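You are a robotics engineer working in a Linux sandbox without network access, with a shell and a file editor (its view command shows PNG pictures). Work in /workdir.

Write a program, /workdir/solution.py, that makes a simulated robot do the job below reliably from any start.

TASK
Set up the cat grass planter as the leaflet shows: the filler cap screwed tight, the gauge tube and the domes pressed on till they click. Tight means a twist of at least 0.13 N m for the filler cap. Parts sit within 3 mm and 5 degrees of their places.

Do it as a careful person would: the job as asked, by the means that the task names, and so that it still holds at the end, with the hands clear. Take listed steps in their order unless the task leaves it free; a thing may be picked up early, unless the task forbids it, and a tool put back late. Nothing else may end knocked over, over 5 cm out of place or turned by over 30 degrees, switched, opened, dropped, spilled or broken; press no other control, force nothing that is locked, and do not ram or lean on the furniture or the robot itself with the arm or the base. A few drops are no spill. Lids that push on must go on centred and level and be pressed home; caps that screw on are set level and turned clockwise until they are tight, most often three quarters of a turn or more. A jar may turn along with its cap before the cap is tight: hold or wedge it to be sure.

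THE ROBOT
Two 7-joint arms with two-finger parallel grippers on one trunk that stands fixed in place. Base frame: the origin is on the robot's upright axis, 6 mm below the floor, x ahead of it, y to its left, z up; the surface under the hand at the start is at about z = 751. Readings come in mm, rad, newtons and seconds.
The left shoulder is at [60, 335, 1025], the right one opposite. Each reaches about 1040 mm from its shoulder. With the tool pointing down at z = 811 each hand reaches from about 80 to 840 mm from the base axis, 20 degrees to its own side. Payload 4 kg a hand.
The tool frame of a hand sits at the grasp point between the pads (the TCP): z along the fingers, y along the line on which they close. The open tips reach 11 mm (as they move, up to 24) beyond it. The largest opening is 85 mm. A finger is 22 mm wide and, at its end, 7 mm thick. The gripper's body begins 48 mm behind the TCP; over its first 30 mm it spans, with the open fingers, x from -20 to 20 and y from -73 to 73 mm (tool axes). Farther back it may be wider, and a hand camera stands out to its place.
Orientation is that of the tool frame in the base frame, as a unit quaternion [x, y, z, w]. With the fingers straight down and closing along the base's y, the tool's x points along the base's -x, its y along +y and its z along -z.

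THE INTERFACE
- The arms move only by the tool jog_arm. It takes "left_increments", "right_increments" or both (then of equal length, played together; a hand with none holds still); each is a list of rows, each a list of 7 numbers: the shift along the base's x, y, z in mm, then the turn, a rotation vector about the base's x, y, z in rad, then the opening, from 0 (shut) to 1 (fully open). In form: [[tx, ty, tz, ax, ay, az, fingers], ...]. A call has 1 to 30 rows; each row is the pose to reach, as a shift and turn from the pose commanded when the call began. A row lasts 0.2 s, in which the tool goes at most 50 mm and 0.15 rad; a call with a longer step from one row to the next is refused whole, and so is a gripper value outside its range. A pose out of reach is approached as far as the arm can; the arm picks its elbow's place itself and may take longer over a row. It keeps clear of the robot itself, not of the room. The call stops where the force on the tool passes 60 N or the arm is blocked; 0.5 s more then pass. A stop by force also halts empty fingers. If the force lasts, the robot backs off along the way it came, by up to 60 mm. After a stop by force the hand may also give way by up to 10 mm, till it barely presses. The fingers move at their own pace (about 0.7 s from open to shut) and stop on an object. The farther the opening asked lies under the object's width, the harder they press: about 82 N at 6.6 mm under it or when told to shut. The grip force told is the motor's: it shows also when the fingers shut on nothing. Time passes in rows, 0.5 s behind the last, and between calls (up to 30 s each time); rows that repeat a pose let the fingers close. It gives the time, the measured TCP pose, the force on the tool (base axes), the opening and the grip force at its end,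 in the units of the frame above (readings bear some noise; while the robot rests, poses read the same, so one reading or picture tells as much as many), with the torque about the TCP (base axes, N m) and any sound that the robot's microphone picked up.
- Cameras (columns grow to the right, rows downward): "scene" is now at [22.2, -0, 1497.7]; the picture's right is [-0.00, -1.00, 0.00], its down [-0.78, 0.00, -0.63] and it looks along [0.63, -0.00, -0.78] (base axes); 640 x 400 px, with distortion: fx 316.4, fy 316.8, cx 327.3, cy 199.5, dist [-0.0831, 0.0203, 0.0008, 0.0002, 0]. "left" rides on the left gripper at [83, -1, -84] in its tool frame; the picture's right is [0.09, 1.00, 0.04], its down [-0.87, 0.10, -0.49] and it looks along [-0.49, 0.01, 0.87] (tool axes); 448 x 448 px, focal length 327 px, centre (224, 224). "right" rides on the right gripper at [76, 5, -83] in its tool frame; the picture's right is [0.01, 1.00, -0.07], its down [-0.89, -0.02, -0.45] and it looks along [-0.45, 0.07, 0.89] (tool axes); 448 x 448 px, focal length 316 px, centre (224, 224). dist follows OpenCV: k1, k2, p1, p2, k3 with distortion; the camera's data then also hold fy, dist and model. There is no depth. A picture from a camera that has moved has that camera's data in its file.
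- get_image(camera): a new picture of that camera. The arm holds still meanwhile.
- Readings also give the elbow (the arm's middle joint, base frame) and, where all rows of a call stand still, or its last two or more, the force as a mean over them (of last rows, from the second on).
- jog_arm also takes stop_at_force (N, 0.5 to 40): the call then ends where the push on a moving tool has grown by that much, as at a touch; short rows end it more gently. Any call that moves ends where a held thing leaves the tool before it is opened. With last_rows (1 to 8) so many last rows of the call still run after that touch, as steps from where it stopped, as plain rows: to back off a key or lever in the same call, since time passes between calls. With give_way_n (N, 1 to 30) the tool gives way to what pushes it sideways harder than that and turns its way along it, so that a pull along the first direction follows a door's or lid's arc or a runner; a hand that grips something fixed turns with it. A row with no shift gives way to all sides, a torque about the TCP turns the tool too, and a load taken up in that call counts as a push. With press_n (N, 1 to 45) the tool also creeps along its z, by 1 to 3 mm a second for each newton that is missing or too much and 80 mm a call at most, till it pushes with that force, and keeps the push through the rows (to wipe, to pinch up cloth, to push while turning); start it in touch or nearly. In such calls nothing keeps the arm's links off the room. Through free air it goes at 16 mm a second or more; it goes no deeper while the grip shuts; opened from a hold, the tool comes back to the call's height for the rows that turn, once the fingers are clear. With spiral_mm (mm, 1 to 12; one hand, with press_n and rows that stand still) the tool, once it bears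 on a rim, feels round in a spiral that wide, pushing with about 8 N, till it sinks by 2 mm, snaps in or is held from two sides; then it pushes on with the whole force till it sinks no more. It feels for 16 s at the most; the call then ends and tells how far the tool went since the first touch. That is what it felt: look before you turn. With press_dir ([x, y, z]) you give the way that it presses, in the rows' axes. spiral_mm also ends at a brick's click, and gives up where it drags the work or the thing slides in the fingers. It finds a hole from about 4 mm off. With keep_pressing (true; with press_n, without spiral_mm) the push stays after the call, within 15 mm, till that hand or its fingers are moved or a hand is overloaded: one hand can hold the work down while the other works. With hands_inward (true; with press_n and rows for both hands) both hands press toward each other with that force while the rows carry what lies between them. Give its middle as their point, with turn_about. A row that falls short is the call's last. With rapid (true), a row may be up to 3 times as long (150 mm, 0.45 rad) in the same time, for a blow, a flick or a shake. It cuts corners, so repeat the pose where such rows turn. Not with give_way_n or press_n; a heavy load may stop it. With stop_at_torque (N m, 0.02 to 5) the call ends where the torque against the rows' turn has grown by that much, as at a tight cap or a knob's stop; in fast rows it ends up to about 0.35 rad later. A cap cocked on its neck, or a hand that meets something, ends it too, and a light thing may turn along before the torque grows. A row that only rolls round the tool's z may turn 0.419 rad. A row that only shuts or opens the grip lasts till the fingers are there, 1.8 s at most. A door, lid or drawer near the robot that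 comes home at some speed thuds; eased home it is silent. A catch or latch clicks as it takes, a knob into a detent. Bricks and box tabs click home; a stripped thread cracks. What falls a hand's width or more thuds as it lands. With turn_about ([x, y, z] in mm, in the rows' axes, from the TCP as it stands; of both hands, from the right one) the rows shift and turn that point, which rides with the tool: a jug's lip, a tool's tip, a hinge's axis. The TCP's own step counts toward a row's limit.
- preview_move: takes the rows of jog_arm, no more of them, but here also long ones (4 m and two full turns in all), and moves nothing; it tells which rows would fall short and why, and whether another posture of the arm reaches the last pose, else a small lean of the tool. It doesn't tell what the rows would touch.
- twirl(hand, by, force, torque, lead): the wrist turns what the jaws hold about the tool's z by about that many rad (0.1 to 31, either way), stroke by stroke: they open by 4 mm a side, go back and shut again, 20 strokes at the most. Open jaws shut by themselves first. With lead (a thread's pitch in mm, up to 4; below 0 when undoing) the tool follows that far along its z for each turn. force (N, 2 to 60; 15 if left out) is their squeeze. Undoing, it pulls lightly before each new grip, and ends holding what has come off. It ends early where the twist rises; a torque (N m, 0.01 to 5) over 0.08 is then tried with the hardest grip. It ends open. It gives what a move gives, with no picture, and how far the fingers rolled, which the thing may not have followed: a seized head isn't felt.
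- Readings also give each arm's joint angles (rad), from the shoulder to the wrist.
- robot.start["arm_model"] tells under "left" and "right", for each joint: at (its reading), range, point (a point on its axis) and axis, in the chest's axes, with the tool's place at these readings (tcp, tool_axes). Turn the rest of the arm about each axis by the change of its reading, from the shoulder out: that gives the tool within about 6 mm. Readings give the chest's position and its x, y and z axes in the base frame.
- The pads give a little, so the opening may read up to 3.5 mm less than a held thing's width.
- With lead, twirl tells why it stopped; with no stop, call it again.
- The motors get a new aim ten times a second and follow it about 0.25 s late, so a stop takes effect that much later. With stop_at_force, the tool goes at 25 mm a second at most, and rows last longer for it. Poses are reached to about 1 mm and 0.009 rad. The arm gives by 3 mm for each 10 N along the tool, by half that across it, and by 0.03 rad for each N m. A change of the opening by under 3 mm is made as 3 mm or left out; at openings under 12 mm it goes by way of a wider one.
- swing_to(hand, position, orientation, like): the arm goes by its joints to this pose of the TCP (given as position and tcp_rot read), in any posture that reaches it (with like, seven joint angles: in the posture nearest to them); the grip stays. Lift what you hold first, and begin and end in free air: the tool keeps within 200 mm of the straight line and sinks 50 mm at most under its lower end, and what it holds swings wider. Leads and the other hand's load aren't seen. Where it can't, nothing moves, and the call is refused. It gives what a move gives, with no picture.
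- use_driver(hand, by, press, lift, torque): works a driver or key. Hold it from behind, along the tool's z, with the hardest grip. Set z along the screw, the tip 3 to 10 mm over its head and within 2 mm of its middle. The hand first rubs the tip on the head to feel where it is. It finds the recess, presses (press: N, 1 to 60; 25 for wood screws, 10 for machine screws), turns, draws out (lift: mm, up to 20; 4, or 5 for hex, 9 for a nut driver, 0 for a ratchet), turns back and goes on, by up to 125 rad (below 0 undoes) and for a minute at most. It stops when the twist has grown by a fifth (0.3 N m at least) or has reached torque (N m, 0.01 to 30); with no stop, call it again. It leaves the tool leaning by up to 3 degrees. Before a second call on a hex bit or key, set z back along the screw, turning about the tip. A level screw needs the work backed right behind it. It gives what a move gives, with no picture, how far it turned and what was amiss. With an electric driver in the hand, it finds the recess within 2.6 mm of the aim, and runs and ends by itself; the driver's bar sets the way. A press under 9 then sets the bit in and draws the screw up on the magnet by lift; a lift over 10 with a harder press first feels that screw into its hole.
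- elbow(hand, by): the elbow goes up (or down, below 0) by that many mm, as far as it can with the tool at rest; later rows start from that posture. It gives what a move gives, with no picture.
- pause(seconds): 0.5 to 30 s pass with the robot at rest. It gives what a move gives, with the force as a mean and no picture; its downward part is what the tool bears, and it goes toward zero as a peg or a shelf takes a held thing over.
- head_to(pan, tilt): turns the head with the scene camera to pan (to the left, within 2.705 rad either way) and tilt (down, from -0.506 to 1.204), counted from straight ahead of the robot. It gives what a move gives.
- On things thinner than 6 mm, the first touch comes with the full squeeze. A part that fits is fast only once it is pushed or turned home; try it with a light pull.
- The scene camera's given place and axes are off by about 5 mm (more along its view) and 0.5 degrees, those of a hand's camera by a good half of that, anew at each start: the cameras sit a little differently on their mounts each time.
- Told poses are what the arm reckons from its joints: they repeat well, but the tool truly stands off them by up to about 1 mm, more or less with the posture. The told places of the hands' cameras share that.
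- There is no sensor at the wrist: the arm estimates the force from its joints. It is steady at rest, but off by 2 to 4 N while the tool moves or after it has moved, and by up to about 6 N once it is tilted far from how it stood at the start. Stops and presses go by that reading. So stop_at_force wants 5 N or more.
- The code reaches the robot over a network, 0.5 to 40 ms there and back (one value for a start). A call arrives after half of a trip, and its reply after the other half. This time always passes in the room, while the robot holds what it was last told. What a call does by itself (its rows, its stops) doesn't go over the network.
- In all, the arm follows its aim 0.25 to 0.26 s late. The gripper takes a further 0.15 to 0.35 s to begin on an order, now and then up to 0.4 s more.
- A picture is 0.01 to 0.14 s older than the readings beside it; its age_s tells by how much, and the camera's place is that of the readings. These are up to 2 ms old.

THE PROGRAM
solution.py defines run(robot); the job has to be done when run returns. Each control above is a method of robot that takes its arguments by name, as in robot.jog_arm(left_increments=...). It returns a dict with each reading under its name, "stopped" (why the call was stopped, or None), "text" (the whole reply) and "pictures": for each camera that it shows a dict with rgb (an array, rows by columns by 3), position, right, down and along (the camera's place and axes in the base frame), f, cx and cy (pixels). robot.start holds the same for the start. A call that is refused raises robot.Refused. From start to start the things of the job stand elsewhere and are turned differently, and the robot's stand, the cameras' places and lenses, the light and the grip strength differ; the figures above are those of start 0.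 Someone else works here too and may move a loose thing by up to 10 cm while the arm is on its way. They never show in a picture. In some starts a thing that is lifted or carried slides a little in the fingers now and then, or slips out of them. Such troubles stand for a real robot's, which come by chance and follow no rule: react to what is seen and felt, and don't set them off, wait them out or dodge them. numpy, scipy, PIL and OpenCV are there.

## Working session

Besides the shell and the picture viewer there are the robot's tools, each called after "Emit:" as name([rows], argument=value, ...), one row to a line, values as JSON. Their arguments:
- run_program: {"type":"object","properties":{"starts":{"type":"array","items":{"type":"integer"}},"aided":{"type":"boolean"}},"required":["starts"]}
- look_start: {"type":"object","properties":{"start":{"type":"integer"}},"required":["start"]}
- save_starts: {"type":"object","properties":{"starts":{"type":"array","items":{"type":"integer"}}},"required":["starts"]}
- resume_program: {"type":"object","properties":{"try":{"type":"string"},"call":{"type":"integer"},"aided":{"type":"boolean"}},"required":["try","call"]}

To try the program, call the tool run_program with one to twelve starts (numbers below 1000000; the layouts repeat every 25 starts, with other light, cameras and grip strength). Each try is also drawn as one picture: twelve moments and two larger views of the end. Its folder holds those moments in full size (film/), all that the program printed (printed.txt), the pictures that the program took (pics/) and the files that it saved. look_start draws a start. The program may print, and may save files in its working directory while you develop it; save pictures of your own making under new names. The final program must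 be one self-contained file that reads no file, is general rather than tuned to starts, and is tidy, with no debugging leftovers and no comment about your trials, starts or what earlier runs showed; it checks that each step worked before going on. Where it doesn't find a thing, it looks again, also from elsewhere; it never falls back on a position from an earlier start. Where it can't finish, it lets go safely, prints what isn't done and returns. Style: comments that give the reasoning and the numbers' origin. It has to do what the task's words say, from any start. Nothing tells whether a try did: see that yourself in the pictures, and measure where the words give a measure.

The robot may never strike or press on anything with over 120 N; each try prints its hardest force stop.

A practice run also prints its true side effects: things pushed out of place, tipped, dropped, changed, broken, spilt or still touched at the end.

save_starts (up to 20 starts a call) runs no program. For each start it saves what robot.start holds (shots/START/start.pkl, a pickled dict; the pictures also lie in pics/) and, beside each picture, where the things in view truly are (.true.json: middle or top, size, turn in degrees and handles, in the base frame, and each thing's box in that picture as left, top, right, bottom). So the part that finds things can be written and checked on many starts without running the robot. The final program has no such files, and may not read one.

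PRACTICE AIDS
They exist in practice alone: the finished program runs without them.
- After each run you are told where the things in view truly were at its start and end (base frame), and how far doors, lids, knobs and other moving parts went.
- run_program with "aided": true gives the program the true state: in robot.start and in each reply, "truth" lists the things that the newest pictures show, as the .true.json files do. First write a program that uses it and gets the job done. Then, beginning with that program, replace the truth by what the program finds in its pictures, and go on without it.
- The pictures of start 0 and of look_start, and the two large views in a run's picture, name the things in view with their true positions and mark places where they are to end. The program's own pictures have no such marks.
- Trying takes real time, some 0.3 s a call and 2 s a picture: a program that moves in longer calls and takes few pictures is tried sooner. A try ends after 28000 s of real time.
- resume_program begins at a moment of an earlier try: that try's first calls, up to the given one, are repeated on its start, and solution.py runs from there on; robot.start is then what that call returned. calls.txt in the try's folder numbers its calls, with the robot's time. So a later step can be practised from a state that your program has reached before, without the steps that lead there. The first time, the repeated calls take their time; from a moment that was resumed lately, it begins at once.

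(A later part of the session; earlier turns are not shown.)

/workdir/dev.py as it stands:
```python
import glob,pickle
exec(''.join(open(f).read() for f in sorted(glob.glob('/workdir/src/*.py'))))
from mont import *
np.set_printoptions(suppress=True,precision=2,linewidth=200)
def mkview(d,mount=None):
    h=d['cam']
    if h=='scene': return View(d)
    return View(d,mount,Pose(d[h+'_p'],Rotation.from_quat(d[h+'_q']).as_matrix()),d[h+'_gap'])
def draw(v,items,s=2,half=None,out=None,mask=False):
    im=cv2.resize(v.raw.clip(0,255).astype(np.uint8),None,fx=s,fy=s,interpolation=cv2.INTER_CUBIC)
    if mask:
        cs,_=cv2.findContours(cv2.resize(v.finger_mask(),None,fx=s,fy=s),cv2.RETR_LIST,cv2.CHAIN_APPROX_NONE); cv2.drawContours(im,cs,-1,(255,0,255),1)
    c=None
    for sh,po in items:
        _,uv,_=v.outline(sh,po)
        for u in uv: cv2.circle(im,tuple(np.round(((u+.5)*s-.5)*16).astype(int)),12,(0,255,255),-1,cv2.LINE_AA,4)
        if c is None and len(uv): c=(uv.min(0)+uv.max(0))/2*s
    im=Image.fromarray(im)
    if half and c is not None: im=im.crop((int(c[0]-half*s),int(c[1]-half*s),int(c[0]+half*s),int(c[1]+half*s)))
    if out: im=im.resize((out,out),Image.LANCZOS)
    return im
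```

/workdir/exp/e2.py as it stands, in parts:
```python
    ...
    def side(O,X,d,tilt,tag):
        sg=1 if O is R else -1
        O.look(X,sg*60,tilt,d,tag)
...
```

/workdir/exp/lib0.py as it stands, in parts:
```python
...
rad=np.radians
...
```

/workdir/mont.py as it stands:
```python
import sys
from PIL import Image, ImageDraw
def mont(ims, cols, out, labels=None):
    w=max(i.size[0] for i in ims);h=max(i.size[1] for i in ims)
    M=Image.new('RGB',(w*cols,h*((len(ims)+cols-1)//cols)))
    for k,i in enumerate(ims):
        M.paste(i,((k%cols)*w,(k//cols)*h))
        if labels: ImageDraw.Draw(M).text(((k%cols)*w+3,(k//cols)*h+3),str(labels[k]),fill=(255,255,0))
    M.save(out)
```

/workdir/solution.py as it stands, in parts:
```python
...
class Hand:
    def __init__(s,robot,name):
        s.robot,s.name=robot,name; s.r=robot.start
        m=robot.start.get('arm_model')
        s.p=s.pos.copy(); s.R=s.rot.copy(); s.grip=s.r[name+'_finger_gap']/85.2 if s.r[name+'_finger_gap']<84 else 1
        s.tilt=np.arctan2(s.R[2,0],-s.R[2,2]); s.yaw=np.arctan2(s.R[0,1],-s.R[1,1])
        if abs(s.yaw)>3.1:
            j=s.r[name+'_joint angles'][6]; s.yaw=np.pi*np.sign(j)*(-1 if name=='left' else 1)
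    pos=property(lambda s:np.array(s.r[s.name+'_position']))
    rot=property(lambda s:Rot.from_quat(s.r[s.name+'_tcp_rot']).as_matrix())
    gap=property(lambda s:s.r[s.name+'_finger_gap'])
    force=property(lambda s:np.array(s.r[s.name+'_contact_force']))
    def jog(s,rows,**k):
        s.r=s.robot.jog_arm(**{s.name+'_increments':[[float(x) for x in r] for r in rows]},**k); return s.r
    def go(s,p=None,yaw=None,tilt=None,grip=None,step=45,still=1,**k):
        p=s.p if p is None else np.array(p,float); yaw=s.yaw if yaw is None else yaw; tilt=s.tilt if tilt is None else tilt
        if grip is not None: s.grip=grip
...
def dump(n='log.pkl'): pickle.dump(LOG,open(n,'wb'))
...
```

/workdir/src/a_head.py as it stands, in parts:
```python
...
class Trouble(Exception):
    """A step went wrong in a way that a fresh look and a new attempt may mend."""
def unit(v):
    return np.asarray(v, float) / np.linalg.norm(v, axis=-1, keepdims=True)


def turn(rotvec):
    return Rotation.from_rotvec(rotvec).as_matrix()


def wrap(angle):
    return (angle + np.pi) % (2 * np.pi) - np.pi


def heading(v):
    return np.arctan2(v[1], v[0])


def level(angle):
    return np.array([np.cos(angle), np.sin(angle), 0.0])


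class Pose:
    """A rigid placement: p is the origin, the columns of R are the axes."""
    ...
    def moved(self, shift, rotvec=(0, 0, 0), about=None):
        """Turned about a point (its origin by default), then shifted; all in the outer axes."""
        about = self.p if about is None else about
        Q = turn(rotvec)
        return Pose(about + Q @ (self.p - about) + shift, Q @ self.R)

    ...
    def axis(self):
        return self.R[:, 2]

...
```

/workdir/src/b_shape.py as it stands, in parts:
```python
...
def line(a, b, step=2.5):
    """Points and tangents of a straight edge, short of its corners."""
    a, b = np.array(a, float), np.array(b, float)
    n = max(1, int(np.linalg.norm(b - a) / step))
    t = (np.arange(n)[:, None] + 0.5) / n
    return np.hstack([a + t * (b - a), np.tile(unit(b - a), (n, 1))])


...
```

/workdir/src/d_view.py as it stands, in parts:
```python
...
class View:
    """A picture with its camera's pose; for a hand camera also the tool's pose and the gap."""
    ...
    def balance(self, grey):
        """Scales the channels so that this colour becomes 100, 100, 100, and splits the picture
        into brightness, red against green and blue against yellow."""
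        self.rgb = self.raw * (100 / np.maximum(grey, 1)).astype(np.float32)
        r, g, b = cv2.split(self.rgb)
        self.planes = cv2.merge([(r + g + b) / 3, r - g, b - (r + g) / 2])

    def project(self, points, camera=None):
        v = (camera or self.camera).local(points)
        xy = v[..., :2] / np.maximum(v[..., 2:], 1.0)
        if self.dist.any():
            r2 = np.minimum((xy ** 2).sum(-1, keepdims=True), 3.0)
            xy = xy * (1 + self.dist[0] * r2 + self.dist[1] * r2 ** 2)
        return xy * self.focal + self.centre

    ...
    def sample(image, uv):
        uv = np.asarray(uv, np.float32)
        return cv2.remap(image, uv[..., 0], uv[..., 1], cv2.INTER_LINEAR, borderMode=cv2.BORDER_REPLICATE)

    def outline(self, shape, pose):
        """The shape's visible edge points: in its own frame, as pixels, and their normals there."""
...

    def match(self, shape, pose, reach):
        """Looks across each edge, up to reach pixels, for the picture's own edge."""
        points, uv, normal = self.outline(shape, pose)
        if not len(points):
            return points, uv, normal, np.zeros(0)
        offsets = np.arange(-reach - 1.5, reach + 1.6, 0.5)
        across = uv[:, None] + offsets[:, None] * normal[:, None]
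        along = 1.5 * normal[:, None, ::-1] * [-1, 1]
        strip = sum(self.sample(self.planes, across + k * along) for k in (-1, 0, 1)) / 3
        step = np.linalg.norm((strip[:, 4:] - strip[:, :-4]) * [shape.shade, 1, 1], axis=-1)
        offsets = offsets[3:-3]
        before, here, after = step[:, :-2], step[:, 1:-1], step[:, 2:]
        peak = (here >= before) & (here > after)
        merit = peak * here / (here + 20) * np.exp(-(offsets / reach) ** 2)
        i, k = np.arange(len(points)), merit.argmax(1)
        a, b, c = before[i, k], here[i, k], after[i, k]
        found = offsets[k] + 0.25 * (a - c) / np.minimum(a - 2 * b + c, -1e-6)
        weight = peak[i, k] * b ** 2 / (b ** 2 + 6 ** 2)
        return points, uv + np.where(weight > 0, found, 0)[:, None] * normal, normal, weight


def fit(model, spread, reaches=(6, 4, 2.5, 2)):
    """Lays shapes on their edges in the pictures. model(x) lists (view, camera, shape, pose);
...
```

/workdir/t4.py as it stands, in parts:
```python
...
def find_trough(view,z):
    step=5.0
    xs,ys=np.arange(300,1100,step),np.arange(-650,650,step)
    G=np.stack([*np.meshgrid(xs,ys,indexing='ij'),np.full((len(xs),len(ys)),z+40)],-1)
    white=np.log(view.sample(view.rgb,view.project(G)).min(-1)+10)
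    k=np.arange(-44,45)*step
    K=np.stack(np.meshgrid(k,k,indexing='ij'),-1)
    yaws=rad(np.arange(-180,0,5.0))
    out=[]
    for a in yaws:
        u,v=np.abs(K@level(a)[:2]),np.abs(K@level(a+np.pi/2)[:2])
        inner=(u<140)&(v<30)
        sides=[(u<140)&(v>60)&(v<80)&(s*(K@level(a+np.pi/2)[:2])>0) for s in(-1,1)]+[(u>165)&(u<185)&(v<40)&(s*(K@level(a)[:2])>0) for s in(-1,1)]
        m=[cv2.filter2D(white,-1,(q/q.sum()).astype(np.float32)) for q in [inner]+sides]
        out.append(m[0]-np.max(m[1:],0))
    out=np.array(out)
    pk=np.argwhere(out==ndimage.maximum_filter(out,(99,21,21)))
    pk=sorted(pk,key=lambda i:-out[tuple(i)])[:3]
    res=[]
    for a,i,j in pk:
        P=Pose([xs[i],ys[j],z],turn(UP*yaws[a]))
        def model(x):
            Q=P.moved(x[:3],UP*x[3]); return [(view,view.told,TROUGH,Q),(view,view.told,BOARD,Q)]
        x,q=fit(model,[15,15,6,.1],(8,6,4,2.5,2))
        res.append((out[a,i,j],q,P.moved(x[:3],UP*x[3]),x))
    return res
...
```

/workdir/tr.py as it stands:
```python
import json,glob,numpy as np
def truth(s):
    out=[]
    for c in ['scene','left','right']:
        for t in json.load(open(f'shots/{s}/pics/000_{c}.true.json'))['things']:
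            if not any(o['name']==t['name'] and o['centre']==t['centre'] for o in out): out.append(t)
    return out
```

View /workdir/pics/a.png

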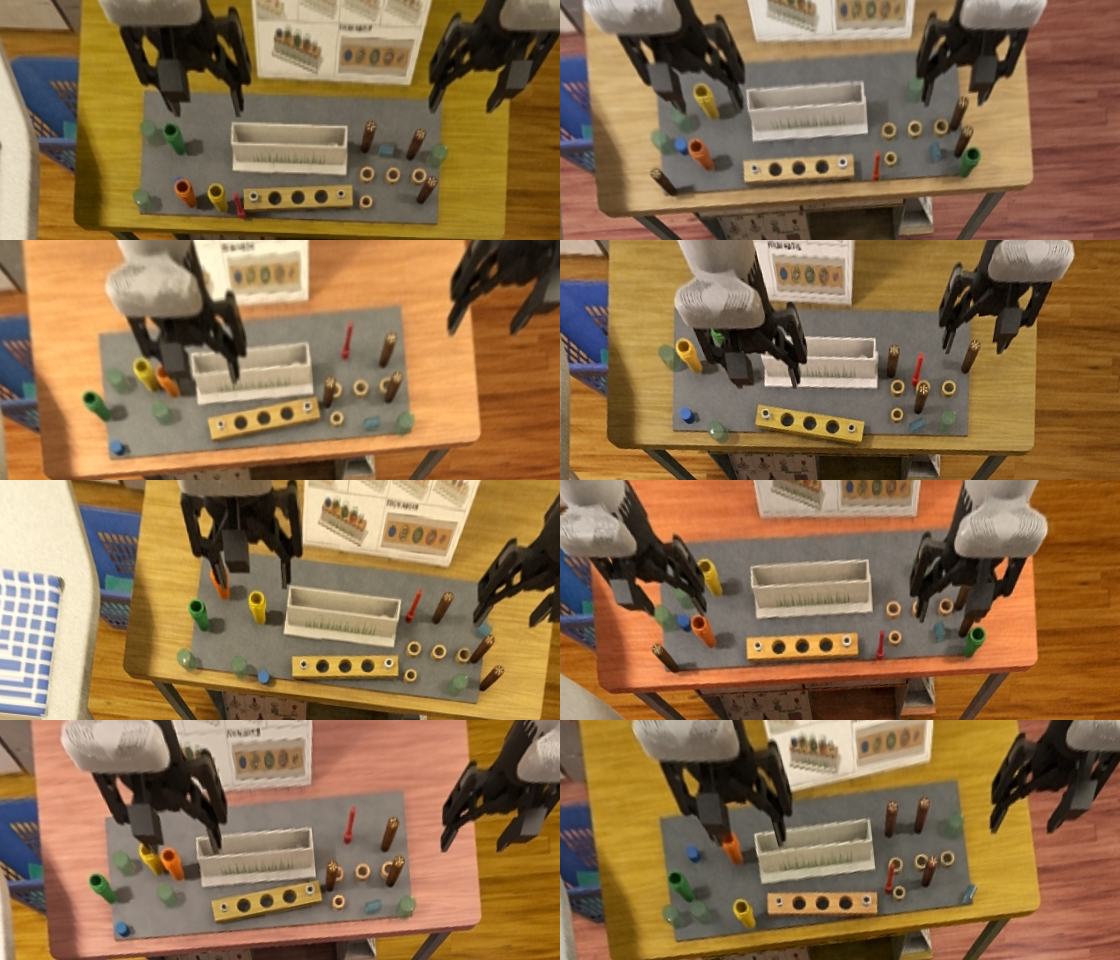

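```bash
cd /workdir && sed -i 's/z+40/z+22/; s/inner=(u<140)&(v<30)/inner=(u<145)\&(v<55)/; s/(v>60)&(v<80)/(v>72)\&(v<92)/; s/(u>165)&(u<185)&(v<40)/(u>160)\&(u<180)\&(v<55)/' t4.py && python3 t4.py
```

```text
0 [(0.64, array([0.33, 0.31])), (0.62, array([0.35, 0.2 ])), (0.62, array([0.28, 0.21]))] [103.57 614.65   2.27] 270.4 [ 3.57  1.65  7.27 -0.03] 0.6
1 [(0.56, array([0.11, 0.21])), (0.37, array([0.16, 0.17])), (0.35, array([0.38, 0.28]))] [-399.15 -649.74   -1.84] -77.5 [1.85 3.26 4.16 0.03] 0.6
2 [(0.37, array([0.2 , 0.14])), (0.35, array([0.28, 0.18])), (0.34, array([0.3 , 0.29]))] [-122.98 -302.46    7.56] 45.2 [-0.98 -0.46  2.56  0.02] 0.7
3 [(0.48, array([0.33, 0.29])), (0.45, array([0.33, 0.16])), (0.45, array([0.28, 0.2 ]))] [ 332.23 -508.49   -7.75] -51.7 [-4.77 12.51 -1.75 -0.07] 0.6
4 [(0.39, array([0.3 , 0.22])), (0.32, array([0.26, 0.21])), (0.25, array([0.27, 0.19]))] [380.44 339.77  -8.05] -64.4 [ 5.44  3.77  0.95 -0.02] 0.6
5 [(0.42, array([0.19, 0.22])), (0.4, array([0.24, 0.28])), (0.38, array([0.25, 0.2 ]))] [-103.57 -286.26   -1.27] 28.9 [ 2.43 -0.26  0.73  0.03] 0.6
6 [(0.38, array([0.19, 0.33])), (0.31, array([0.31, 0.18])), (0.31, array([0.15, 0.15]))] [ 25.32 403.28   2.79] -34.6 [5.32 9.28 9.79 0.02] 0.6
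7 [(0.41, array([0.27, 0.2 ])), (0.37, array([0.14, 0.16])), (0.35, array([0.28, 0.27]))] [195.15 465.99   9.93] -28.0 [5.15 2.99 0.93 0.05] 0.6
8 [(0.5, array([0.31, 0.21])), (0.43, array([0.31, 0.26])), (0.34, array([0.27, 0.27]))] [ 356.88 -654.95    7.29] -60.5 [-1.12 20.05 -1.71 -0.01] 0.5
9 [(0.42, array([0.4 , 0.24])), (0.36, array([0.32, 0.28])), (0.35, array([0.33, 0.27]))] [-28.56  -6.78   6.53] -5.8 [-11.56  -4.78   3.53  -0.01] 0.6
10 [(0.4, array([0.18, 0.15])), (0.4, array([0.25, 0.23])), (0.38, array([0.81, 0.64]))] [400.71 322.95   8.5 ] -70.6 [ 3.71 -3.05 -1.5   0.01] 0.6
11 [(0.48, array([0.52, 0.19])), (0.34, array([0.31, 0.21])), (0.33, array([0.23, 0.24]))] [353.41 -42.53  -3.7 ] 14.1 [ 2.41 23.47 -1.7   0.12] 0.6
12 [(0.57, array([0.23, 0.16])), (0.45, array([0.34, 0.15])), (0.42, array([0.19, 0.19]))] [ 419.59 -571.65    5.38] 38.4 [ 1.59 -1.65  2.38 -0.05] 0.5
13 [(0.47, array([0.18, 0.17])), (0.42, array([0.47, 0.23])), (0.42, array([0.36, 0.25]))] [ 333.28 -759.28   -0.78] 47.9 [ 5.28 -9.28  3.22 -0.  ] 0.5
14 [(0.63, array([0.31, 0.23])), (0.44, array([0.46, 0.46])), (0.42, array([0.23, 0.26]))] [ 358.69 -559.72    5.94] -63.1 [ 3.69  6.28 -2.06  0.02] 0.5
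15 [(0.44, array([0.3 , 0.24])), (0.43, array([0.35, 0.2 ])), (0.31, array([0.24, 0.25]))] [  22.37 -105.9    -2.64] -98.6 [ 0.37 -3.9   1.36  0.02] 0.6
16 [(0.65, array([0.34, 0.19])), (0.65, array([0.25, 0.14])), (0.48, array([0.43, 0.19]))] [ 371.37 -770.68   -8.33] -30.2 [-0.63  2.32 -5.33  0.01] 0.6
17 [(0.45, array([0.24, 0.25])), (0.42, array([0.26, 0.22])), (0.42, array([0.22, 0.26]))] [-136.9   355.62    2.58] 21.1 [-1.9  -6.38 -1.42  0.  ] 0.6
18 [(0.3, array([0.18, 0.22])), (0.28, array([0.19, 0.26])), (0.26, array([0.21, 0.27]))] [ -90.53 -356.34   -8.2 ] 68.7 [-4.53  2.66 -1.2   0.01] 0.6
19 [(0.56, array([0.36, 0.23])), (0.56, array([0.47, 0.23])), (0.48, array([0.34, 0.22]))] [ 381.19 -738.13   -4.73] -15.2 [-4.81  5.87  1.27  0.05] 0.6
20 [(0.44, array([0.28, 0.14])), (0.44, array([0.26, 0.25])), (0.44, array([0.21, 0.26]))] None None [ 3.68 -3.52 -2.29 -0.01] 0.6
21 [(0.68, array([0.39, 0.26])), (0.52, array([0.35, 0.24])), (0.52, array([0.38, 0.24]))] [ 452.96 -674.75   -3.5 ] -13.4 [ 2.96  6.25  4.5  -0.06] 0.6
22 [(0.48, array([0.38, 0.27])), (0.43, array([0.33, 0.35])), (0.38, array([0.29, 0.29]))] [ 358.7  -531.      7.56] -70.2 [-0.3   3.   -0.44 -0.04] 0.6
23 [(0.64, array([0.4 , 0.36])), (0.64, array([0.35, 0.18])), (0.59, array([0.43, 0.28]))] [ 426.65 -707.53    7.84] -48.0 [-7.35 17.47  3.84 -0.  ] 0.6
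24 [(0.41, array([0.31, 0.23])), (0.28, array([0.81, 0.63])), (0.27, array([0.3, 0.3]))] [ 281.9  -485.37    1.23] -70.8 [-11.1   -1.37  -2.77  -0.03] 0.6
25 [(0.42, array([0.32, 0.23])), (0.31, array([0.25, 0.22])), (0.31, array([0.31, 0.3 ]))] [422.84 298.32  -4.79] 83.2 [-2.16  0.32  0.21  0.02] 0.6
26 [(0.34, array([0.23, 0.25])), (0.32, array([0.17, 0.18])), (0.32, array([0.1 , 0.17]))] [-59.32 127.94  -5.1 ] -75.1 [ 1.68 -4.06  0.9  -0.02] 0.6
27 [(0.52, array([0.27, 0.23])), (0.52, array([0.28, 0.12])), (0.41, array([0.26, 0.21]))] [ 403.14 -651.96    5.68] -54.5 [5.14 0.04 0.68 0.03] 0.6
28 [(0.56, array([0.23, 0.19])), (0.49, array([0.19, 0.36])), (0.46, array([0.29, 0.27]))] [ -94.82 -514.35   -9.82] 51.6 [-1.82  6.65 -3.82 -0.01] 0.6
29 [(0.53, array([0.37, 0.25])), (0.42, array([0.1 , 0.28])), (0.37, array([0.3 , 0.16]))] [305.48 465.94 -10.12] -20.1 [ 0.48 -0.06 -1.12  0.05] 0.6
30 [(0.4, array([0.17, 0.17])), (0.36, array([0.33, 0.22])), (0.33, array([0.3 , 0.19]))] [ 370.21 -718.77   -1.14] 72.4 [-3.79 -2.77  0.86  0.01] 0.6
31 [(0.42, array([0.19, 0.19])), (0.31, array([0.19, 0.22])), (0.31, array([0.2 , 0.22]))] [ 26.38 421.49  -3.13] -30.2 [6.38 2.49 3.87 0.01] 0.6
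32 [(0.68, array([0.46, 0.19])), (0.56, array([0.36, 0.17])), (0.47, array([0.42, 0.19]))] [352.41 -25.27   9.98] -3.8 [-7.59 -3.27  0.98 -0.05] 0.6
33 [(0.32, array([0.18, 0.23])), (0.3, array([0.22, 0.2 ])), (0.3, array([0.28, 0.28]))] [ 426.15 -485.42    8.99] -98.8 [-11.85  -0.42  -0.01   0.02] 0.6
34 [(0.55, array([0.19, 0.23])), (0.5, array([0.35, 0.17])), (0.45, array([0.21, 0.23]))] [ 325.88 -773.66    4.18] 57.6 [ 2.88 -1.66  1.18 -0.04] 0.6
35 [(0.49, array([0.37, 0.24])), (0.48, array([0.23, 0.27])), (0.32, array([0.23, 0.25]))] [ 286.11 -721.41   13.04] 23.2 [  4.11 -12.41   3.04  -0.01] 0.6
36 [(0.49, array([0.41, 0.32])), (0.36, array([0.44, 0.2 ])), (0.35, array([0.18, 0.25]))] [287.22 -99.36  -7.7 ] 277.7 [-8.78 -4.36 -5.7  -0.  ] 0.6
37 [(0.38, array([0.18, 0.23])), (0.36, array([0.22, 0.23])), (0.34, array([0.28, 0.19]))] [ -45.57 -511.82    4.16] -15.2 [ 1.43  8.18  1.16 -0.02] 0.5
38 [(0.78, array([0.31, 0.27])), (0.78, array([0.29, 0.2 ])), (0.45, array([0.14, 0.26]))] [ 394.66 -766.89   -3.66] -65.6 [ 1.66 -1.89  0.34  0.02] 0.5
39 [(0.45, array([0.22, 0.27])), (0.4, array([0.28, 0.16])), (0.35, array([0.22, 0.27]))] [336.24 364.47   5.48] -57.1 [-8.76  5.47 -2.52  0.03] 0.5
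```

```bash
cd /workdir && python3 - <<'EOF'
s=open('src/d_view.py').read()
s=s.replace('''    def match(self, shape, pose, reach):''','''    def edge_field(self, shade, blur):
        """Each pixel's edge as a vector at twice the edge's angle, of length 1 for a clear edge.
        Doubling makes light-to-dark and dark-to-light alike, and lets clutter average out."""
        if (shade, blur) not in self.fields:
            weighted = self.planes * np.float32([shade, 1, 1]) / 8
            square = ((cv2.Sobel(weighted, -1, 1, 0) + 1j * cv2.Sobel(weighted, -1, 0, 1)) ** 2).sum(-1)
            field = cv2.GaussianBlur(cv2.merge([square.real, square.imag]), (0, 0), blur)
            self.fields[shade, blur] = field / (np.linalg.norm(field, axis=-1, keepdims=True) + 4)
        return self.fields[shade, blur]

    def score(self, shape, pose, shifts, blur=1.0):
        """For each shift of the pose, how well the outline lies on edges: 1 at best, 0 on clutter."""
        points, _, normal = self.outline(shape, pose)
        if len(points) < 8:
            return np.zeros(len(shifts))
        some = np.linspace(0, len(points) - 1, min(len(points), 60)).astype(int)
        nx, ny = normal[some].T
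        field = self.sample(self.edge_field(shape.shade, blur), self.project(pose(points[some]) + shifts[:, None]))
        return (field[..., 0] * (nx * nx - ny * ny) + field[..., 1] * 2 * nx * ny).mean(1)

    def match(self, shape, pose, reach):''')
s=s.replace('''        self.planes = cv2.merge([(r + g + b) / 3, r - g, b - (r + g) / 2])
''','''        self.planes = cv2.merge([(r + g + b) / 3, r - g, b - (r + g) / 2])
        self.fields = {}
''')
open('src/d_view.py','w').write(s)
EOF
cat > t4.py <<'EOF'
from dev import *
from tr import truth
def grid(xs,ys): return np.stack([*np.meshgrid(xs,ys,indexing='ij'),np.zeros((len(xs),len(ys)))],-1).reshape(-1,3)
def find_trough(view,z):
    mid=np.array([680,0,z])
    sh=grid(np.arange(-300,301,8.),np.arange(-520,521,8.))
    white=view.sample(cv2.blur(view.rgb.min(-1),(15,15)),view.project(mid+sh+UP*40)[None])[0]
    sh=sh[white>np.median(white)]
    yaws=rad(np.arange(-180,0,4.0))
    S=np.array([view.score(TROUGH,Pose(mid,turn(UP*a)),sh) for a in yaws])
    res=[]
    for k in range(4):
        a,i=np.unravel_index(S.argmax(),S.shape); sc=S[a,i]
        S[:,np.linalg.norm(sh-sh[i],axis=1)<20]=0
        P=Pose(mid+sh[i],turn(UP*yaws[a]))
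        def model(x):
            Q=P.moved(x[:3],UP*x[3]); return [(view,view.told,TROUGH,Q),(view,view.told,BOARD,Q)]
        x,q=fit(model,[10,10,6,.05],(4,3,2.5,2))
        res.append((sc,q,P.moved(x[:3],UP*x[3]),k))
    return sorted(res,key=lambda r:-sum(r[1]))
import time
for s in range(40):
    S=pickle.load(open(f'shots/{s}/start.pkl','rb'))
    v=View(S['pictures']['scene']); t=[o for o in truth(s) if 'trough' in o['name']]
    t0=time.time(); r=find_trough(v,754)
    print(s,[(round(float(a),2),np.round(q,2).tolist()) for a,q,_,_ in r],r[0][2].p+[0,0,31]-t[0]['centre'] if t else None,round(np.degrees(heading(r[0][2].R[:,0]))-t[0]['yaw'],1) if t else None,r[0][3],round(time.time()-t0,1))
EOF
python3 t4.py
```

```text
0 [(0.89, [0.77, 0.64]), (0.73, [0.73, 0.41]), (0.65, [0.65, 0.18]), (0.68, [0.33, 0.21])] [ 7.56 -4.31 -7.53] -0.2 0 1.6
1 [(0.78, [0.91, 0.59]), (0.68, [0.53, 0.25]), (0.75, [0.52, 0.24]), (0.61, [0.38, 0.27])] [ 7.76 -1.66 -7.93] -1.5 0 1.6
2 [(0.69, [0.76, 0.53]), (0.77, [0.85, 0.33]), (0.71, [0.45, 0.27]), (0.64, [0.36, 0.3])] [-49.4  -11.61  -5.01] -1.1 2 1.6
3 [(0.83, [0.94, 0.5]), (0.73, [0.63, 0.44]), (0.66, [0.33, 0.48]), (0.67, [0.5, 0.23])] [ 5.39  5.49 -1.95] 0.9 0 1.6
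4 [(0.8, [0.84, 0.58]), (0.69, [0.48, 0.57]), (0.65, [0.48, 0.19]), (0.63, [0.39, 0.2])] [12.64 -0.76 -4.28] 0.1 0 1.7
5 [(0.76, [0.77, 0.76]), (0.67, [0.5, 0.35]), (0.7, [0.41, 0.29]), (0.66, [0.51, 0.17])] [8.13 9.48 1.05] -0.2 0 1.6
6 [(0.54, [0.44, 0.69]), (0.52, [0.57, 0.18]), (0.54, [0.47, 0.24]), (0.53, [0.42, 0.11])] [ 0.89 -9.78 -4.89] 0.7 1 1.4
7 [(0.84, [0.87, 0.55]), (0.63, [0.54, 0.25]), (0.6, [0.52, 0.26]), (0.61, [0.37, 0.2])] [-9.97  7.26  0.48] 1.0 0 1.5
8 [(0.87, [0.79, 0.58]), (0.78, [0.67, 0.37]), (0.67, [0.37, 0.29]), (0.61, [0.29, 0.31])] [-3.6   7.19  1.91] 0.5 0 1.5
9 [(0.7, [0.73, 0.63]), (0.7, [0.55, 0.48]), (0.65, [0.52, 0.32]), (0.65, [0.55, 0.22])] [ 1.53 -5.56  9.75] 0.3 1 1.6
10 [(0.82, [0.81, 0.63]), (0.72, [0.62, 0.51]), (0.65, [0.37, 0.26]), (0.67, [0.38, 0.18])] [ 1.38 -3.36  5.24] -0.8 0 1.6
11 [(0.75, [0.8, 0.56]), (0.64, [0.56, 0.52]), (0.64, [0.49, 0.48]), (0.67, [0.56, 0.25])] [ 14.07 -13.44  -0.8 ] -0.6 0 1.7
12 [(0.81, [0.66, 0.79]), (0.73, [0.6, 0.39]), (0.64, [0.61, 0.18]), (0.6, [0.45, 0.18])] [-1.7   4.52 -3.67] 0.0 0 1.7
13 [(0.82, [0.81, 0.71]), (0.75, [0.64, 0.46]), (0.71, [0.55, 0.21]), (0.68, [0.52, 0.23])] [11.2   4.14  7.32] -0.2 0 1.8
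14 [(0.55, [0.59, 0.77]), (0.58, [0.46, 0.47]), (0.54, [0.42, 0.26]), (0.56, [0.42, 0.19])] [ 8.2  -3.83 -2.08] -0.0 2 1.8
15 [(0.74, [0.79, 0.64]), (0.72, [0.59, 0.6]), (0.6, [0.6, 0.16]), (0.59, [0.34, 0.34])] [-4.15  2.25  6.72] 0.3 0 1.7
16 [(0.79, [0.81, 0.61]), (0.73, [0.54, 0.43]), (0.64, [0.48, 0.22]), (0.6, [0.44, 0.22])] [ 5.69 -1.23 -1.13] -0.0 0 1.6
17 [(0.87, [0.8, 0.56]), (0.72, [0.5, 0.51]), (0.68, [0.39, 0.39]), (0.7, [0.53, 0.21])] [-4.5  10.9   0.23] -0.7 0 1.6
18 [(0.87, [0.84, 0.63]), (0.72, [0.65, 0.35]), (0.73, [0.52, 0.28]), (0.7, [0.43, 0.32])] [5.91 3.93 0.91] 0.0 0 1.7
19 [(0.82, [0.88, 0.63]), (0.69, [0.62, 0.42]), (0.74, [0.62, 0.21]), (0.75, [0.51, 0.28])] [ 0.94  1.45 -4.46] -0.0 0 1.7
20 [(0.86, [0.79, 0.41]), (0.72, [0.63, 0.32]), (0.69, [0.44, 0.23]), (0.68, [0.27, 0.2])] None None 0 1.7
21 [(0.84, [0.87, 0.72]), (0.74, [0.68, 0.43]), (0.66, [0.61, 0.18]), (0.63, [0.48, 0.19])] [12.04 -5.77 -1.51] -0.6 0 1.7
22 [(0.81, [0.67, 0.82]), (0.73, [0.67, 0.55]), (0.67, [0.56, 0.16]), (0.6, [0.46, 0.19])] [3.83 1.37 0.61] 0.2 0 1.7
23 [(0.86, [0.82, 0.69]), (0.7, [0.67, 0.43]), (0.74, [0.54, 0.21]), (0.7, [0.4, 0.32])] [ 1.36  0.74 -0.32] 0.5 0 1.7
24 [(0.82, [0.82, 0.63]), (0.72, [0.57, 0.36]), (0.64, [0.49, 0.23]), (0.64, [0.3, 0.31])] [-3.46 -2.6  -2.84] -0.0 0 1.7
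25 [(0.89, [0.83, 0.62]), (0.75, [0.74, 0.43]), (0.67, [0.46, 0.24]), (0.65, [0.38, 0.25])] [-0.05 -2.52 -4.09] -0.6 0 1.8
26 [(0.64, [0.55, 0.32]), (0.61, [0.49, 0.35]), (0.61, [0.59, 0.25]), (0.57, [0.4, 0.28])] [-11.14   4.76  -6.38] 2.9 0 1.7
27 [(0.54, [0.54, 0.57]), (0.52, [0.58, 0.15]), (0.49, [0.43, 0.16]), (0.49, [0.4, 0.16])] [-0.71  5.74  9.1 ] -0.3 0 1.9
28 [(0.83, [0.86, 0.44]), (0.73, [0.67, 0.3]), (0.62, [0.52, 0.41]), (0.68, [0.53, 0.23])] [10.33 -3.25 -0.16] -0.0 0 1.8
29 [(0.76, [0.78, 0.47]), (0.67, [0.49, 0.45]), (0.68, [0.4, 0.25]), (0.64, [0.4, 0.17])] [ 9.04 -6.69 -5.77] 1.1 0 1.8
30 [(0.81, [0.75, 0.62]), (0.67, [0.55, 0.49]), (0.7, [0.39, 0.29]), (0.68, [0.49, 0.19])] [-14.33  -8.43   2.23] 0.7 0 1.7
31 [(0.62, [0.54, 0.39]), (0.56, [0.5, 0.26]), (0.49, [0.46, 0.28]), (0.5, [0.43, 0.21])] [ 2.79 -3.8  -3.84] -2.6 0 1.9
32 [(0.81, [0.86, 0.6]), (0.67, [0.71, 0.25]), (0.69, [0.57, 0.27]), (0.66, [0.4, 0.27])] [1.92 5.95 7.45] 0.3 0 1.7
33 [(0.87, [0.72, 0.35]), (0.74, [0.64, 0.33]), (0.66, [0.38, 0.3]), (0.69, [0.4, 0.22])] [-2.27 -9.08  1.04] -1.5 0 1.8
34 [(0.76, [0.85, 0.54]), (0.69, [0.66, 0.51]), (0.69, [0.58, 0.24]), (0.71, [0.53, 0.21])] [ -3.   -12.72   4.44] -0.4 0 1.7
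35 [(0.79, [0.83, 0.63]), (0.67, [0.66, 0.44]), (0.68, [0.39, 0.32]), (0.69, [0.53, 0.17])] [ -2.7  -11.31   3.43] -1.0 0 1.8
36 [(0.69, [0.66, 0.7]), (0.68, [0.47, 0.43]), (0.67, [0.42, 0.27]), (0.59, [0.39, 0.24])] [ 0.42 -6.24 -9.57] 0.6 0 1.8
37 [(0.85, [0.85, 0.6]), (0.74, [0.61, 0.29]), (0.6, [0.5, 0.36]), (0.61, [0.47, 0.27])] [ 3.6  -1.89 -1.25] -0.1 0 1.9
38 [(0.84, [0.87, 0.62]), (0.82, [0.64, 0.56]), (0.74, [0.45, 0.51]), (0.72, [0.57, 0.21])] [ 8.52  4.03 -3.41] 0.1 0 1.7
39 [(0.77, [0.85, 0.74]), (0.62, [0.69, 0.32]), (0.64, [0.63, 0.38]), (0.66, [0.51, 0.25])] [1.01 3.49 3.3 ] -0.5 0 1.9
```

```bash
cd /workdir && df -h . | tail -1; free -g | head -2; nproc; du -sh runs; ls runs/012_start0; head -5 runs/012_start0/calls.txt; python3 --version; python3 -c "import cv2,scipy,numpy;print(cv2.__version__,scipy.__version__,numpy.__version__)"
```

```text
/dev/vda        252G  1.6G   80G   2% /
               total        used        free      shared  buff/cache   available
Mem:               3           0           3           0           0           3
2
94M	runs
calls.txt
film
film.png
pics
printed.txt
solution.py
1 4.5 s jog_arm
2 5.5 s jog_arm
3 10.0 s jog_arm
4 10.9 s jog_arm
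5 11.8 s jog_arm
Python 3.13.15
4.12.0 1.16.1 2.3.5
```

```bash
cd /workdir && cat > src/e_hand.py <<'EOF'


# ---------------------------------------------------------------- arms

UPPER_ARM, FOREARM, WRIST_TO_TCP = 420.8, 314.3, 309.5      # from the arm model
ELBOW_UP = [0.0, 0.4, -0.3, 1.5, 0.1, 1.0, 0.0]             # joint angles far from every limit


def tool_axes(yaw, tilt):
    """The fingers close along a level line. The camera is on the side of the heading yaw,
    and the fingers lean toward that side by tilt, which lengthens the reach."""
    c, s, ahead = np.cos(tilt), np.sin(tilt), level(yaw)
    return np.column_stack([c * ahead + s * UP, level(yaw - np.pi / 2), s * ahead - c * UP])


def tool_angles(R):
    return np.arctan2(R[0, 1], -R[1, 1]), np.arctan2(R[2, 0], -R[2, 2])


class Hand:
    """One arm with its gripper and camera. Both hands share the newest readings."""

    def __init__(self, robot, name, readings):
        self.robot, self.name, self.readings = robot, name, readings
        self.side = 1 if name == "left" else -1
        self.shoulder = np.array([60.0, 335.0 * self.side, 1025.0])
        self.mount = Pose([0, 0, 0])
        self.opening = 85.0

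    def read(self, what):
        return np.array(self.readings[f"{self.name}_{what}"], float)

    @property
    def pose(self):
        return Pose(self.read("position"), Rotation.from_quat(self.read("tcp_rot")).as_matrix())

    @property
    def gap(self):
        return float(self.read("finger_gap"))

    def jog(self, poses, **options):
        """Runs through the poses, one a row."""
        here = self.pose
        rows = [[*(q.p - here.p), *Rotation.from_matrix(q.R @ here.R.T).as_rotvec(), self.opening / 85] for q in poses]
        reply = self.robot.jog_arm(**{f"{self.name}_increments": np.array(rows).tolist()}, **options)
        self.readings.update(reply)
        return reply

    def ease(self, tool):
        """The room, about in rad, that the arm has left at this pose with its elbow up;
        negative where it can't get there."""
        stretch = tool.p - WRIST_TO_TCP * tool.axis - self.shoulder
        length = np.linalg.norm(stretch)
        room = min(UPPER_ARM + FOREARM - 6 - length, length - 280) / 120
        if room < 0:
            return room
        raised = np.arccos((UPPER_ARM ** 2 + length ** 2 - FOREARM ** 2) / (2 * UPPER_ARM * length))
        out = stretch / length
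        elbow = UPPER_ARM * (np.cos(raised) * out + np.sin(raised) * unit(UP - out * out[2]))
        forearm = unit(stretch - elbow) @ tool.R
        bend, roll = np.arccos(forearm[2]), abs(heading(forearm))
        # The wrist bends 2.04 rad and rolls 3.05 rad at most, and may flip over when it is straight.
        return min(room, 1.97 - bend, bend - 0.35, 2.8 - roll)

    def path(self, start, goal, pace=45.0):
        """Poses along the straight way, a row's worth apart, the wrist rolling by the far side."""
        ends = []
        for tool in start, goal:
            yaw, tilt = tool_angles(tool.R)
            outward = heading(tool.p - WRIST_TO_TCP * tool.axis - self.shoulder)
            ends.append([*tool.p, outward + wrap(yaw - outward), tilt])
        way = np.subtract(ends[1], ends[0])
        rows = int(max(np.linalg.norm(way[:3]) / pace, np.linalg.norm(way[3:]) / 0.12)) + 1
        return [Pose(q[:3], tool_axes(*q[3:])) for q in np.linspace(*ends, rows + 1)[1:]]

    def move(self, goal, pace=45.0, within=2.0):
        """Goes through free air. Rows count from the commanded pose, which differs a little from
        the measured one, and much after a push; so it goes again for whatever is left."""
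        for _ in range(5):
            path = self.path(self.pose, goal, pace)
            if self.jog((path + path[-1:])[:30])["stopped"]:
                raise Trouble(f"the {self.name} arm met something")
            if np.linalg.norm(self.pose.p - goal.p) < within and np.abs(self.pose.R - goal.R).max() < 0.01 * within:
                return
        if np.linalg.norm(self.pose.p - goal.p) > 2 or np.abs(self.pose.R - goal.R).max() > 0.02:
            raise Trouble(f"the {self.name} arm fell short")

    def park(self):
        """Out to its own side, at the height of the start: clear of the work, of the other arm
        and of the head's view. Swinging there also brings the arm back to a sound posture."""
        tool = Pose([400, 430 * self.side, 1080], tool_axes(0, 0.2))
        if np.linalg.norm(self.pose.p - tool.p) > 10:
            self.readings.update(self.robot.swing_to(
                hand=self.name, position=tool.p.tolist(), like=ELBOW_UP,
                orientation=Rotation.from_matrix(tool.R).as_quat().tolist()))

    def picture(self):
        return View(self.robot.get_image(camera=self.name)["pictures"][self.name], self.mount, self.pose, self.gap)

    def viewpoint(self, point, distance, swing=0.0):
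        """The steepest pose in reach that shows the point from that distance, or None. The camera
        sits near (79, 0, -84), and the part of its picture that the fingers leave free is centred
        15 degrees off the tool's axis. swing turns the view away from the line of the arm."""
        sight = np.array([79, 0, -84]) + distance * np.array([-np.sin(rad(15)), 0, np.cos(rad(15))])
        for tilt in rad([15, 8, 22, 30, 0, 38, 46]):
            R = tool_axes(heading(point - self.shoulder) + swing, tilt)
            tool = Pose(point - R @ sight, R)
            if self.ease(tool) > 0.1:
                return tool
        return None
EOF
cat > devtail.py <<'EOF'


import pickle, traceback, time
np.set_printoptions(suppress=True, precision=2, linewidth=200)
class Recorder:
    def __init__(s, robot):
        s.robot, s.start, s.Refused = robot, robot.start, robot.Refused
        s.f = open('rec.pkl', 'wb'); pickle.dump(('start', {}, dict(robot.start)), s.f); s.n = 0
    def __getattr__(s, name):
        def call(**k):
            try:
                r = getattr(s.robot, name)(**k)
            except s.Refused as e:
                pickle.dump((name, k, str(e)), s.f); s.f.flush(); raise
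            pickle.dump((name, k, dict(r)), s.f); s.f.flush(); s.n += 1
            return r
        return call
_run = run
def run(robot):
    _run(Recorder(robot))
EOF
cat > exp/s1.py <<'EOF'
def grid(xs,ys): return np.stack([*np.meshgrid(xs,ys,indexing='ij'),np.zeros((len(xs),len(ys)))],-1).reshape(-1,3)
def find_trough(view,z):
    mid=np.array([680,0,z])
    sh=grid(np.arange(-300,301,8.),np.arange(-520,521,8.))
    white=view.sample(cv2.blur(view.rgb.min(-1),(15,15)),view.project(mid+sh+UP*40)[None])[0]
    sh=sh[white>np.median(white)]
    yaws=rad(np.arange(-180,0,4.0))
    S=np.array([view.score(TROUGH,Pose(mid,turn(UP*a)),sh)+.5*view.score(BOARD,Pose(mid,turn(UP*a)),sh,2.0) for a in yaws])
    res=[]
    for k in range(4):
        a,i=np.unravel_index(S.argmax(),S.shape); sc=S[a,i]
        S[:,np.linalg.norm(sh-sh[i],axis=1)<20]=0
        P=Pose(mid+sh[i],turn(UP*yaws[a]))
        def model(x):
            Q=P.moved(x[:3],UP*x[3]); return [(view,view.told,TROUGH,Q),(view,view.told,BOARD,Q)]
        x,q=fit(model,[10,10,6,.05],(4,3,2.5,2))
        res.append((sc,q,P.moved(x[:3],UP*x[3]),k))
    return sorted(res,key=lambda r:-sum(r[1]))[0]
def run(robot):
    R=dict(robot.start); H=[Hand(robot,n,R) for n in('left','right')]
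    for h in H: h.park()
    sc,q,T,k=find_trough(View(robot.get_image(camera='scene')['pictures']['scene']),754)
    print('trough',T.p,np.round(q,2),k)
    for h in H:
        s=-h.side
        for x,y,z,d,sw in [(380,-60,20,380,0),(230,-60,20,380,0),(40,-55,30,380,0),(100,0,50,240,60),(100,0,50,240,-60)]:
            for f in (1,.6,.3,0):
                t=h.viewpoint(T([s*x,y,z]),d,rad(sw*f))
                if t: break
            if not t: print(h.name,'no view',x); continue
            try: h.move(t)
            except Trouble as e: print(e,x,h.ease(t),h.read('joint angles'))
            h.picture()
        if h.side>0:
            r=robot.preview_move(left_increments=[[0,0,-100,0,0,0,1],[600,0,0,0,0,0,1]]); r=robot.preview_move(left_increments=[[0,0,-100,0,0,0,1]])
        h.park()
EOF
cat src/*.py exp/s1.py devtail.py > solution.py
```

```text
(no output)
```

Emit:
run_program(starts=[20], aided=true)

```text
start 20: the program ran to its end; ended at 52 s after 27 calls; force stops 0; side effects: none; picture: runs/013_start20/film.png
truly, at the start (base frame, mm): level float middle [719.0, -304.0, 788.0], turned -69.0 degrees; bamboo deck middle [576.0, -124.0, 763.0], turned 90.0 degrees; seed pot middle [722.0, 112.0, 778.0], turned -128.0 degrees; seeded peat pellet middle [717.0, -381.0, 782.0], turned -162.0 degrees; seed pot middle [701.0, 269.0, 778.0], turned 25.0 degrees; seeded peat pellet middle [606.0, -488.0, 782.0], turned 25.0 degrees; seed pot middle [791.0, 211.0, 778.0], turned 149.0 degrees; seeded peat pellet middle [533.0, -518.0, 774.0], turned 60.0 degrees; filler cap middle [553.0, 101.0, 755.0], turned -78.0 degrees; gauge tube middle [680.0, -509.0, 761.0], turned 72.0 degrees; sprouting dome middle [573.0, 165.0,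 766.0], turned -84.0 degrees; sprouting dome middle [597.0, 312.0, 763.0], turned -62.0 degrees; sprouting dome middle [526.0, -434.0, 766.0], turned -78.0 degrees
truly, at the end (base frame, mm): level float middle [719.0, -304.0, 788.0], turned -69.0 degrees; bamboo deck middle [576.0, -124.0, 763.0], turned 90.0 degrees; seed pot middle [722.0, 112.0, 778.0], turned -128.0 degrees; seeded peat pellet middle [717.0, -381.0, 782.0], turned -162.0 degrees; seed pot middle [701.0, 269.0, 778.0], turned 25.0 degrees; seeded peat pellet middle [606.0, -488.0, 782.0], turned 25.0 degrees; seed pot middle [791.0, 211.0, 778.0], turned 149.0 degrees; seeded peat pellet middle [533.0, -518.0, 774.0], turned 60.0 degrees; filler cap middle [553.0, 101.0, 755.0], turned -78.0 degrees; gauge tube middle [680.0, -509.0, 761.0], turned 72.0 degrees; sprouting dome middle [573.0, 165.0, 766.0], turned -84.0 degrees; sprouting dome middle [597.0, 312.0, 763.0], turned -62.0 degrees; sprouting dome middle [526.0, -434.0, 766.0], turned -78.0 degrees; tea towel middle [549.0, 689.0, 878.0], its own corners [[398.0, 823.0, 876.0], [400.0, 818.0, 877.0], [406.0, 819.0, 879.0], [411.0, 818.0, 881.0]], 27% lying open; ironing board middle [450.0, 700.0, 434.0], turned -7.0 degrees
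trough [ 706.05 -109.15  743.39] [0.74 0.33] 0
```

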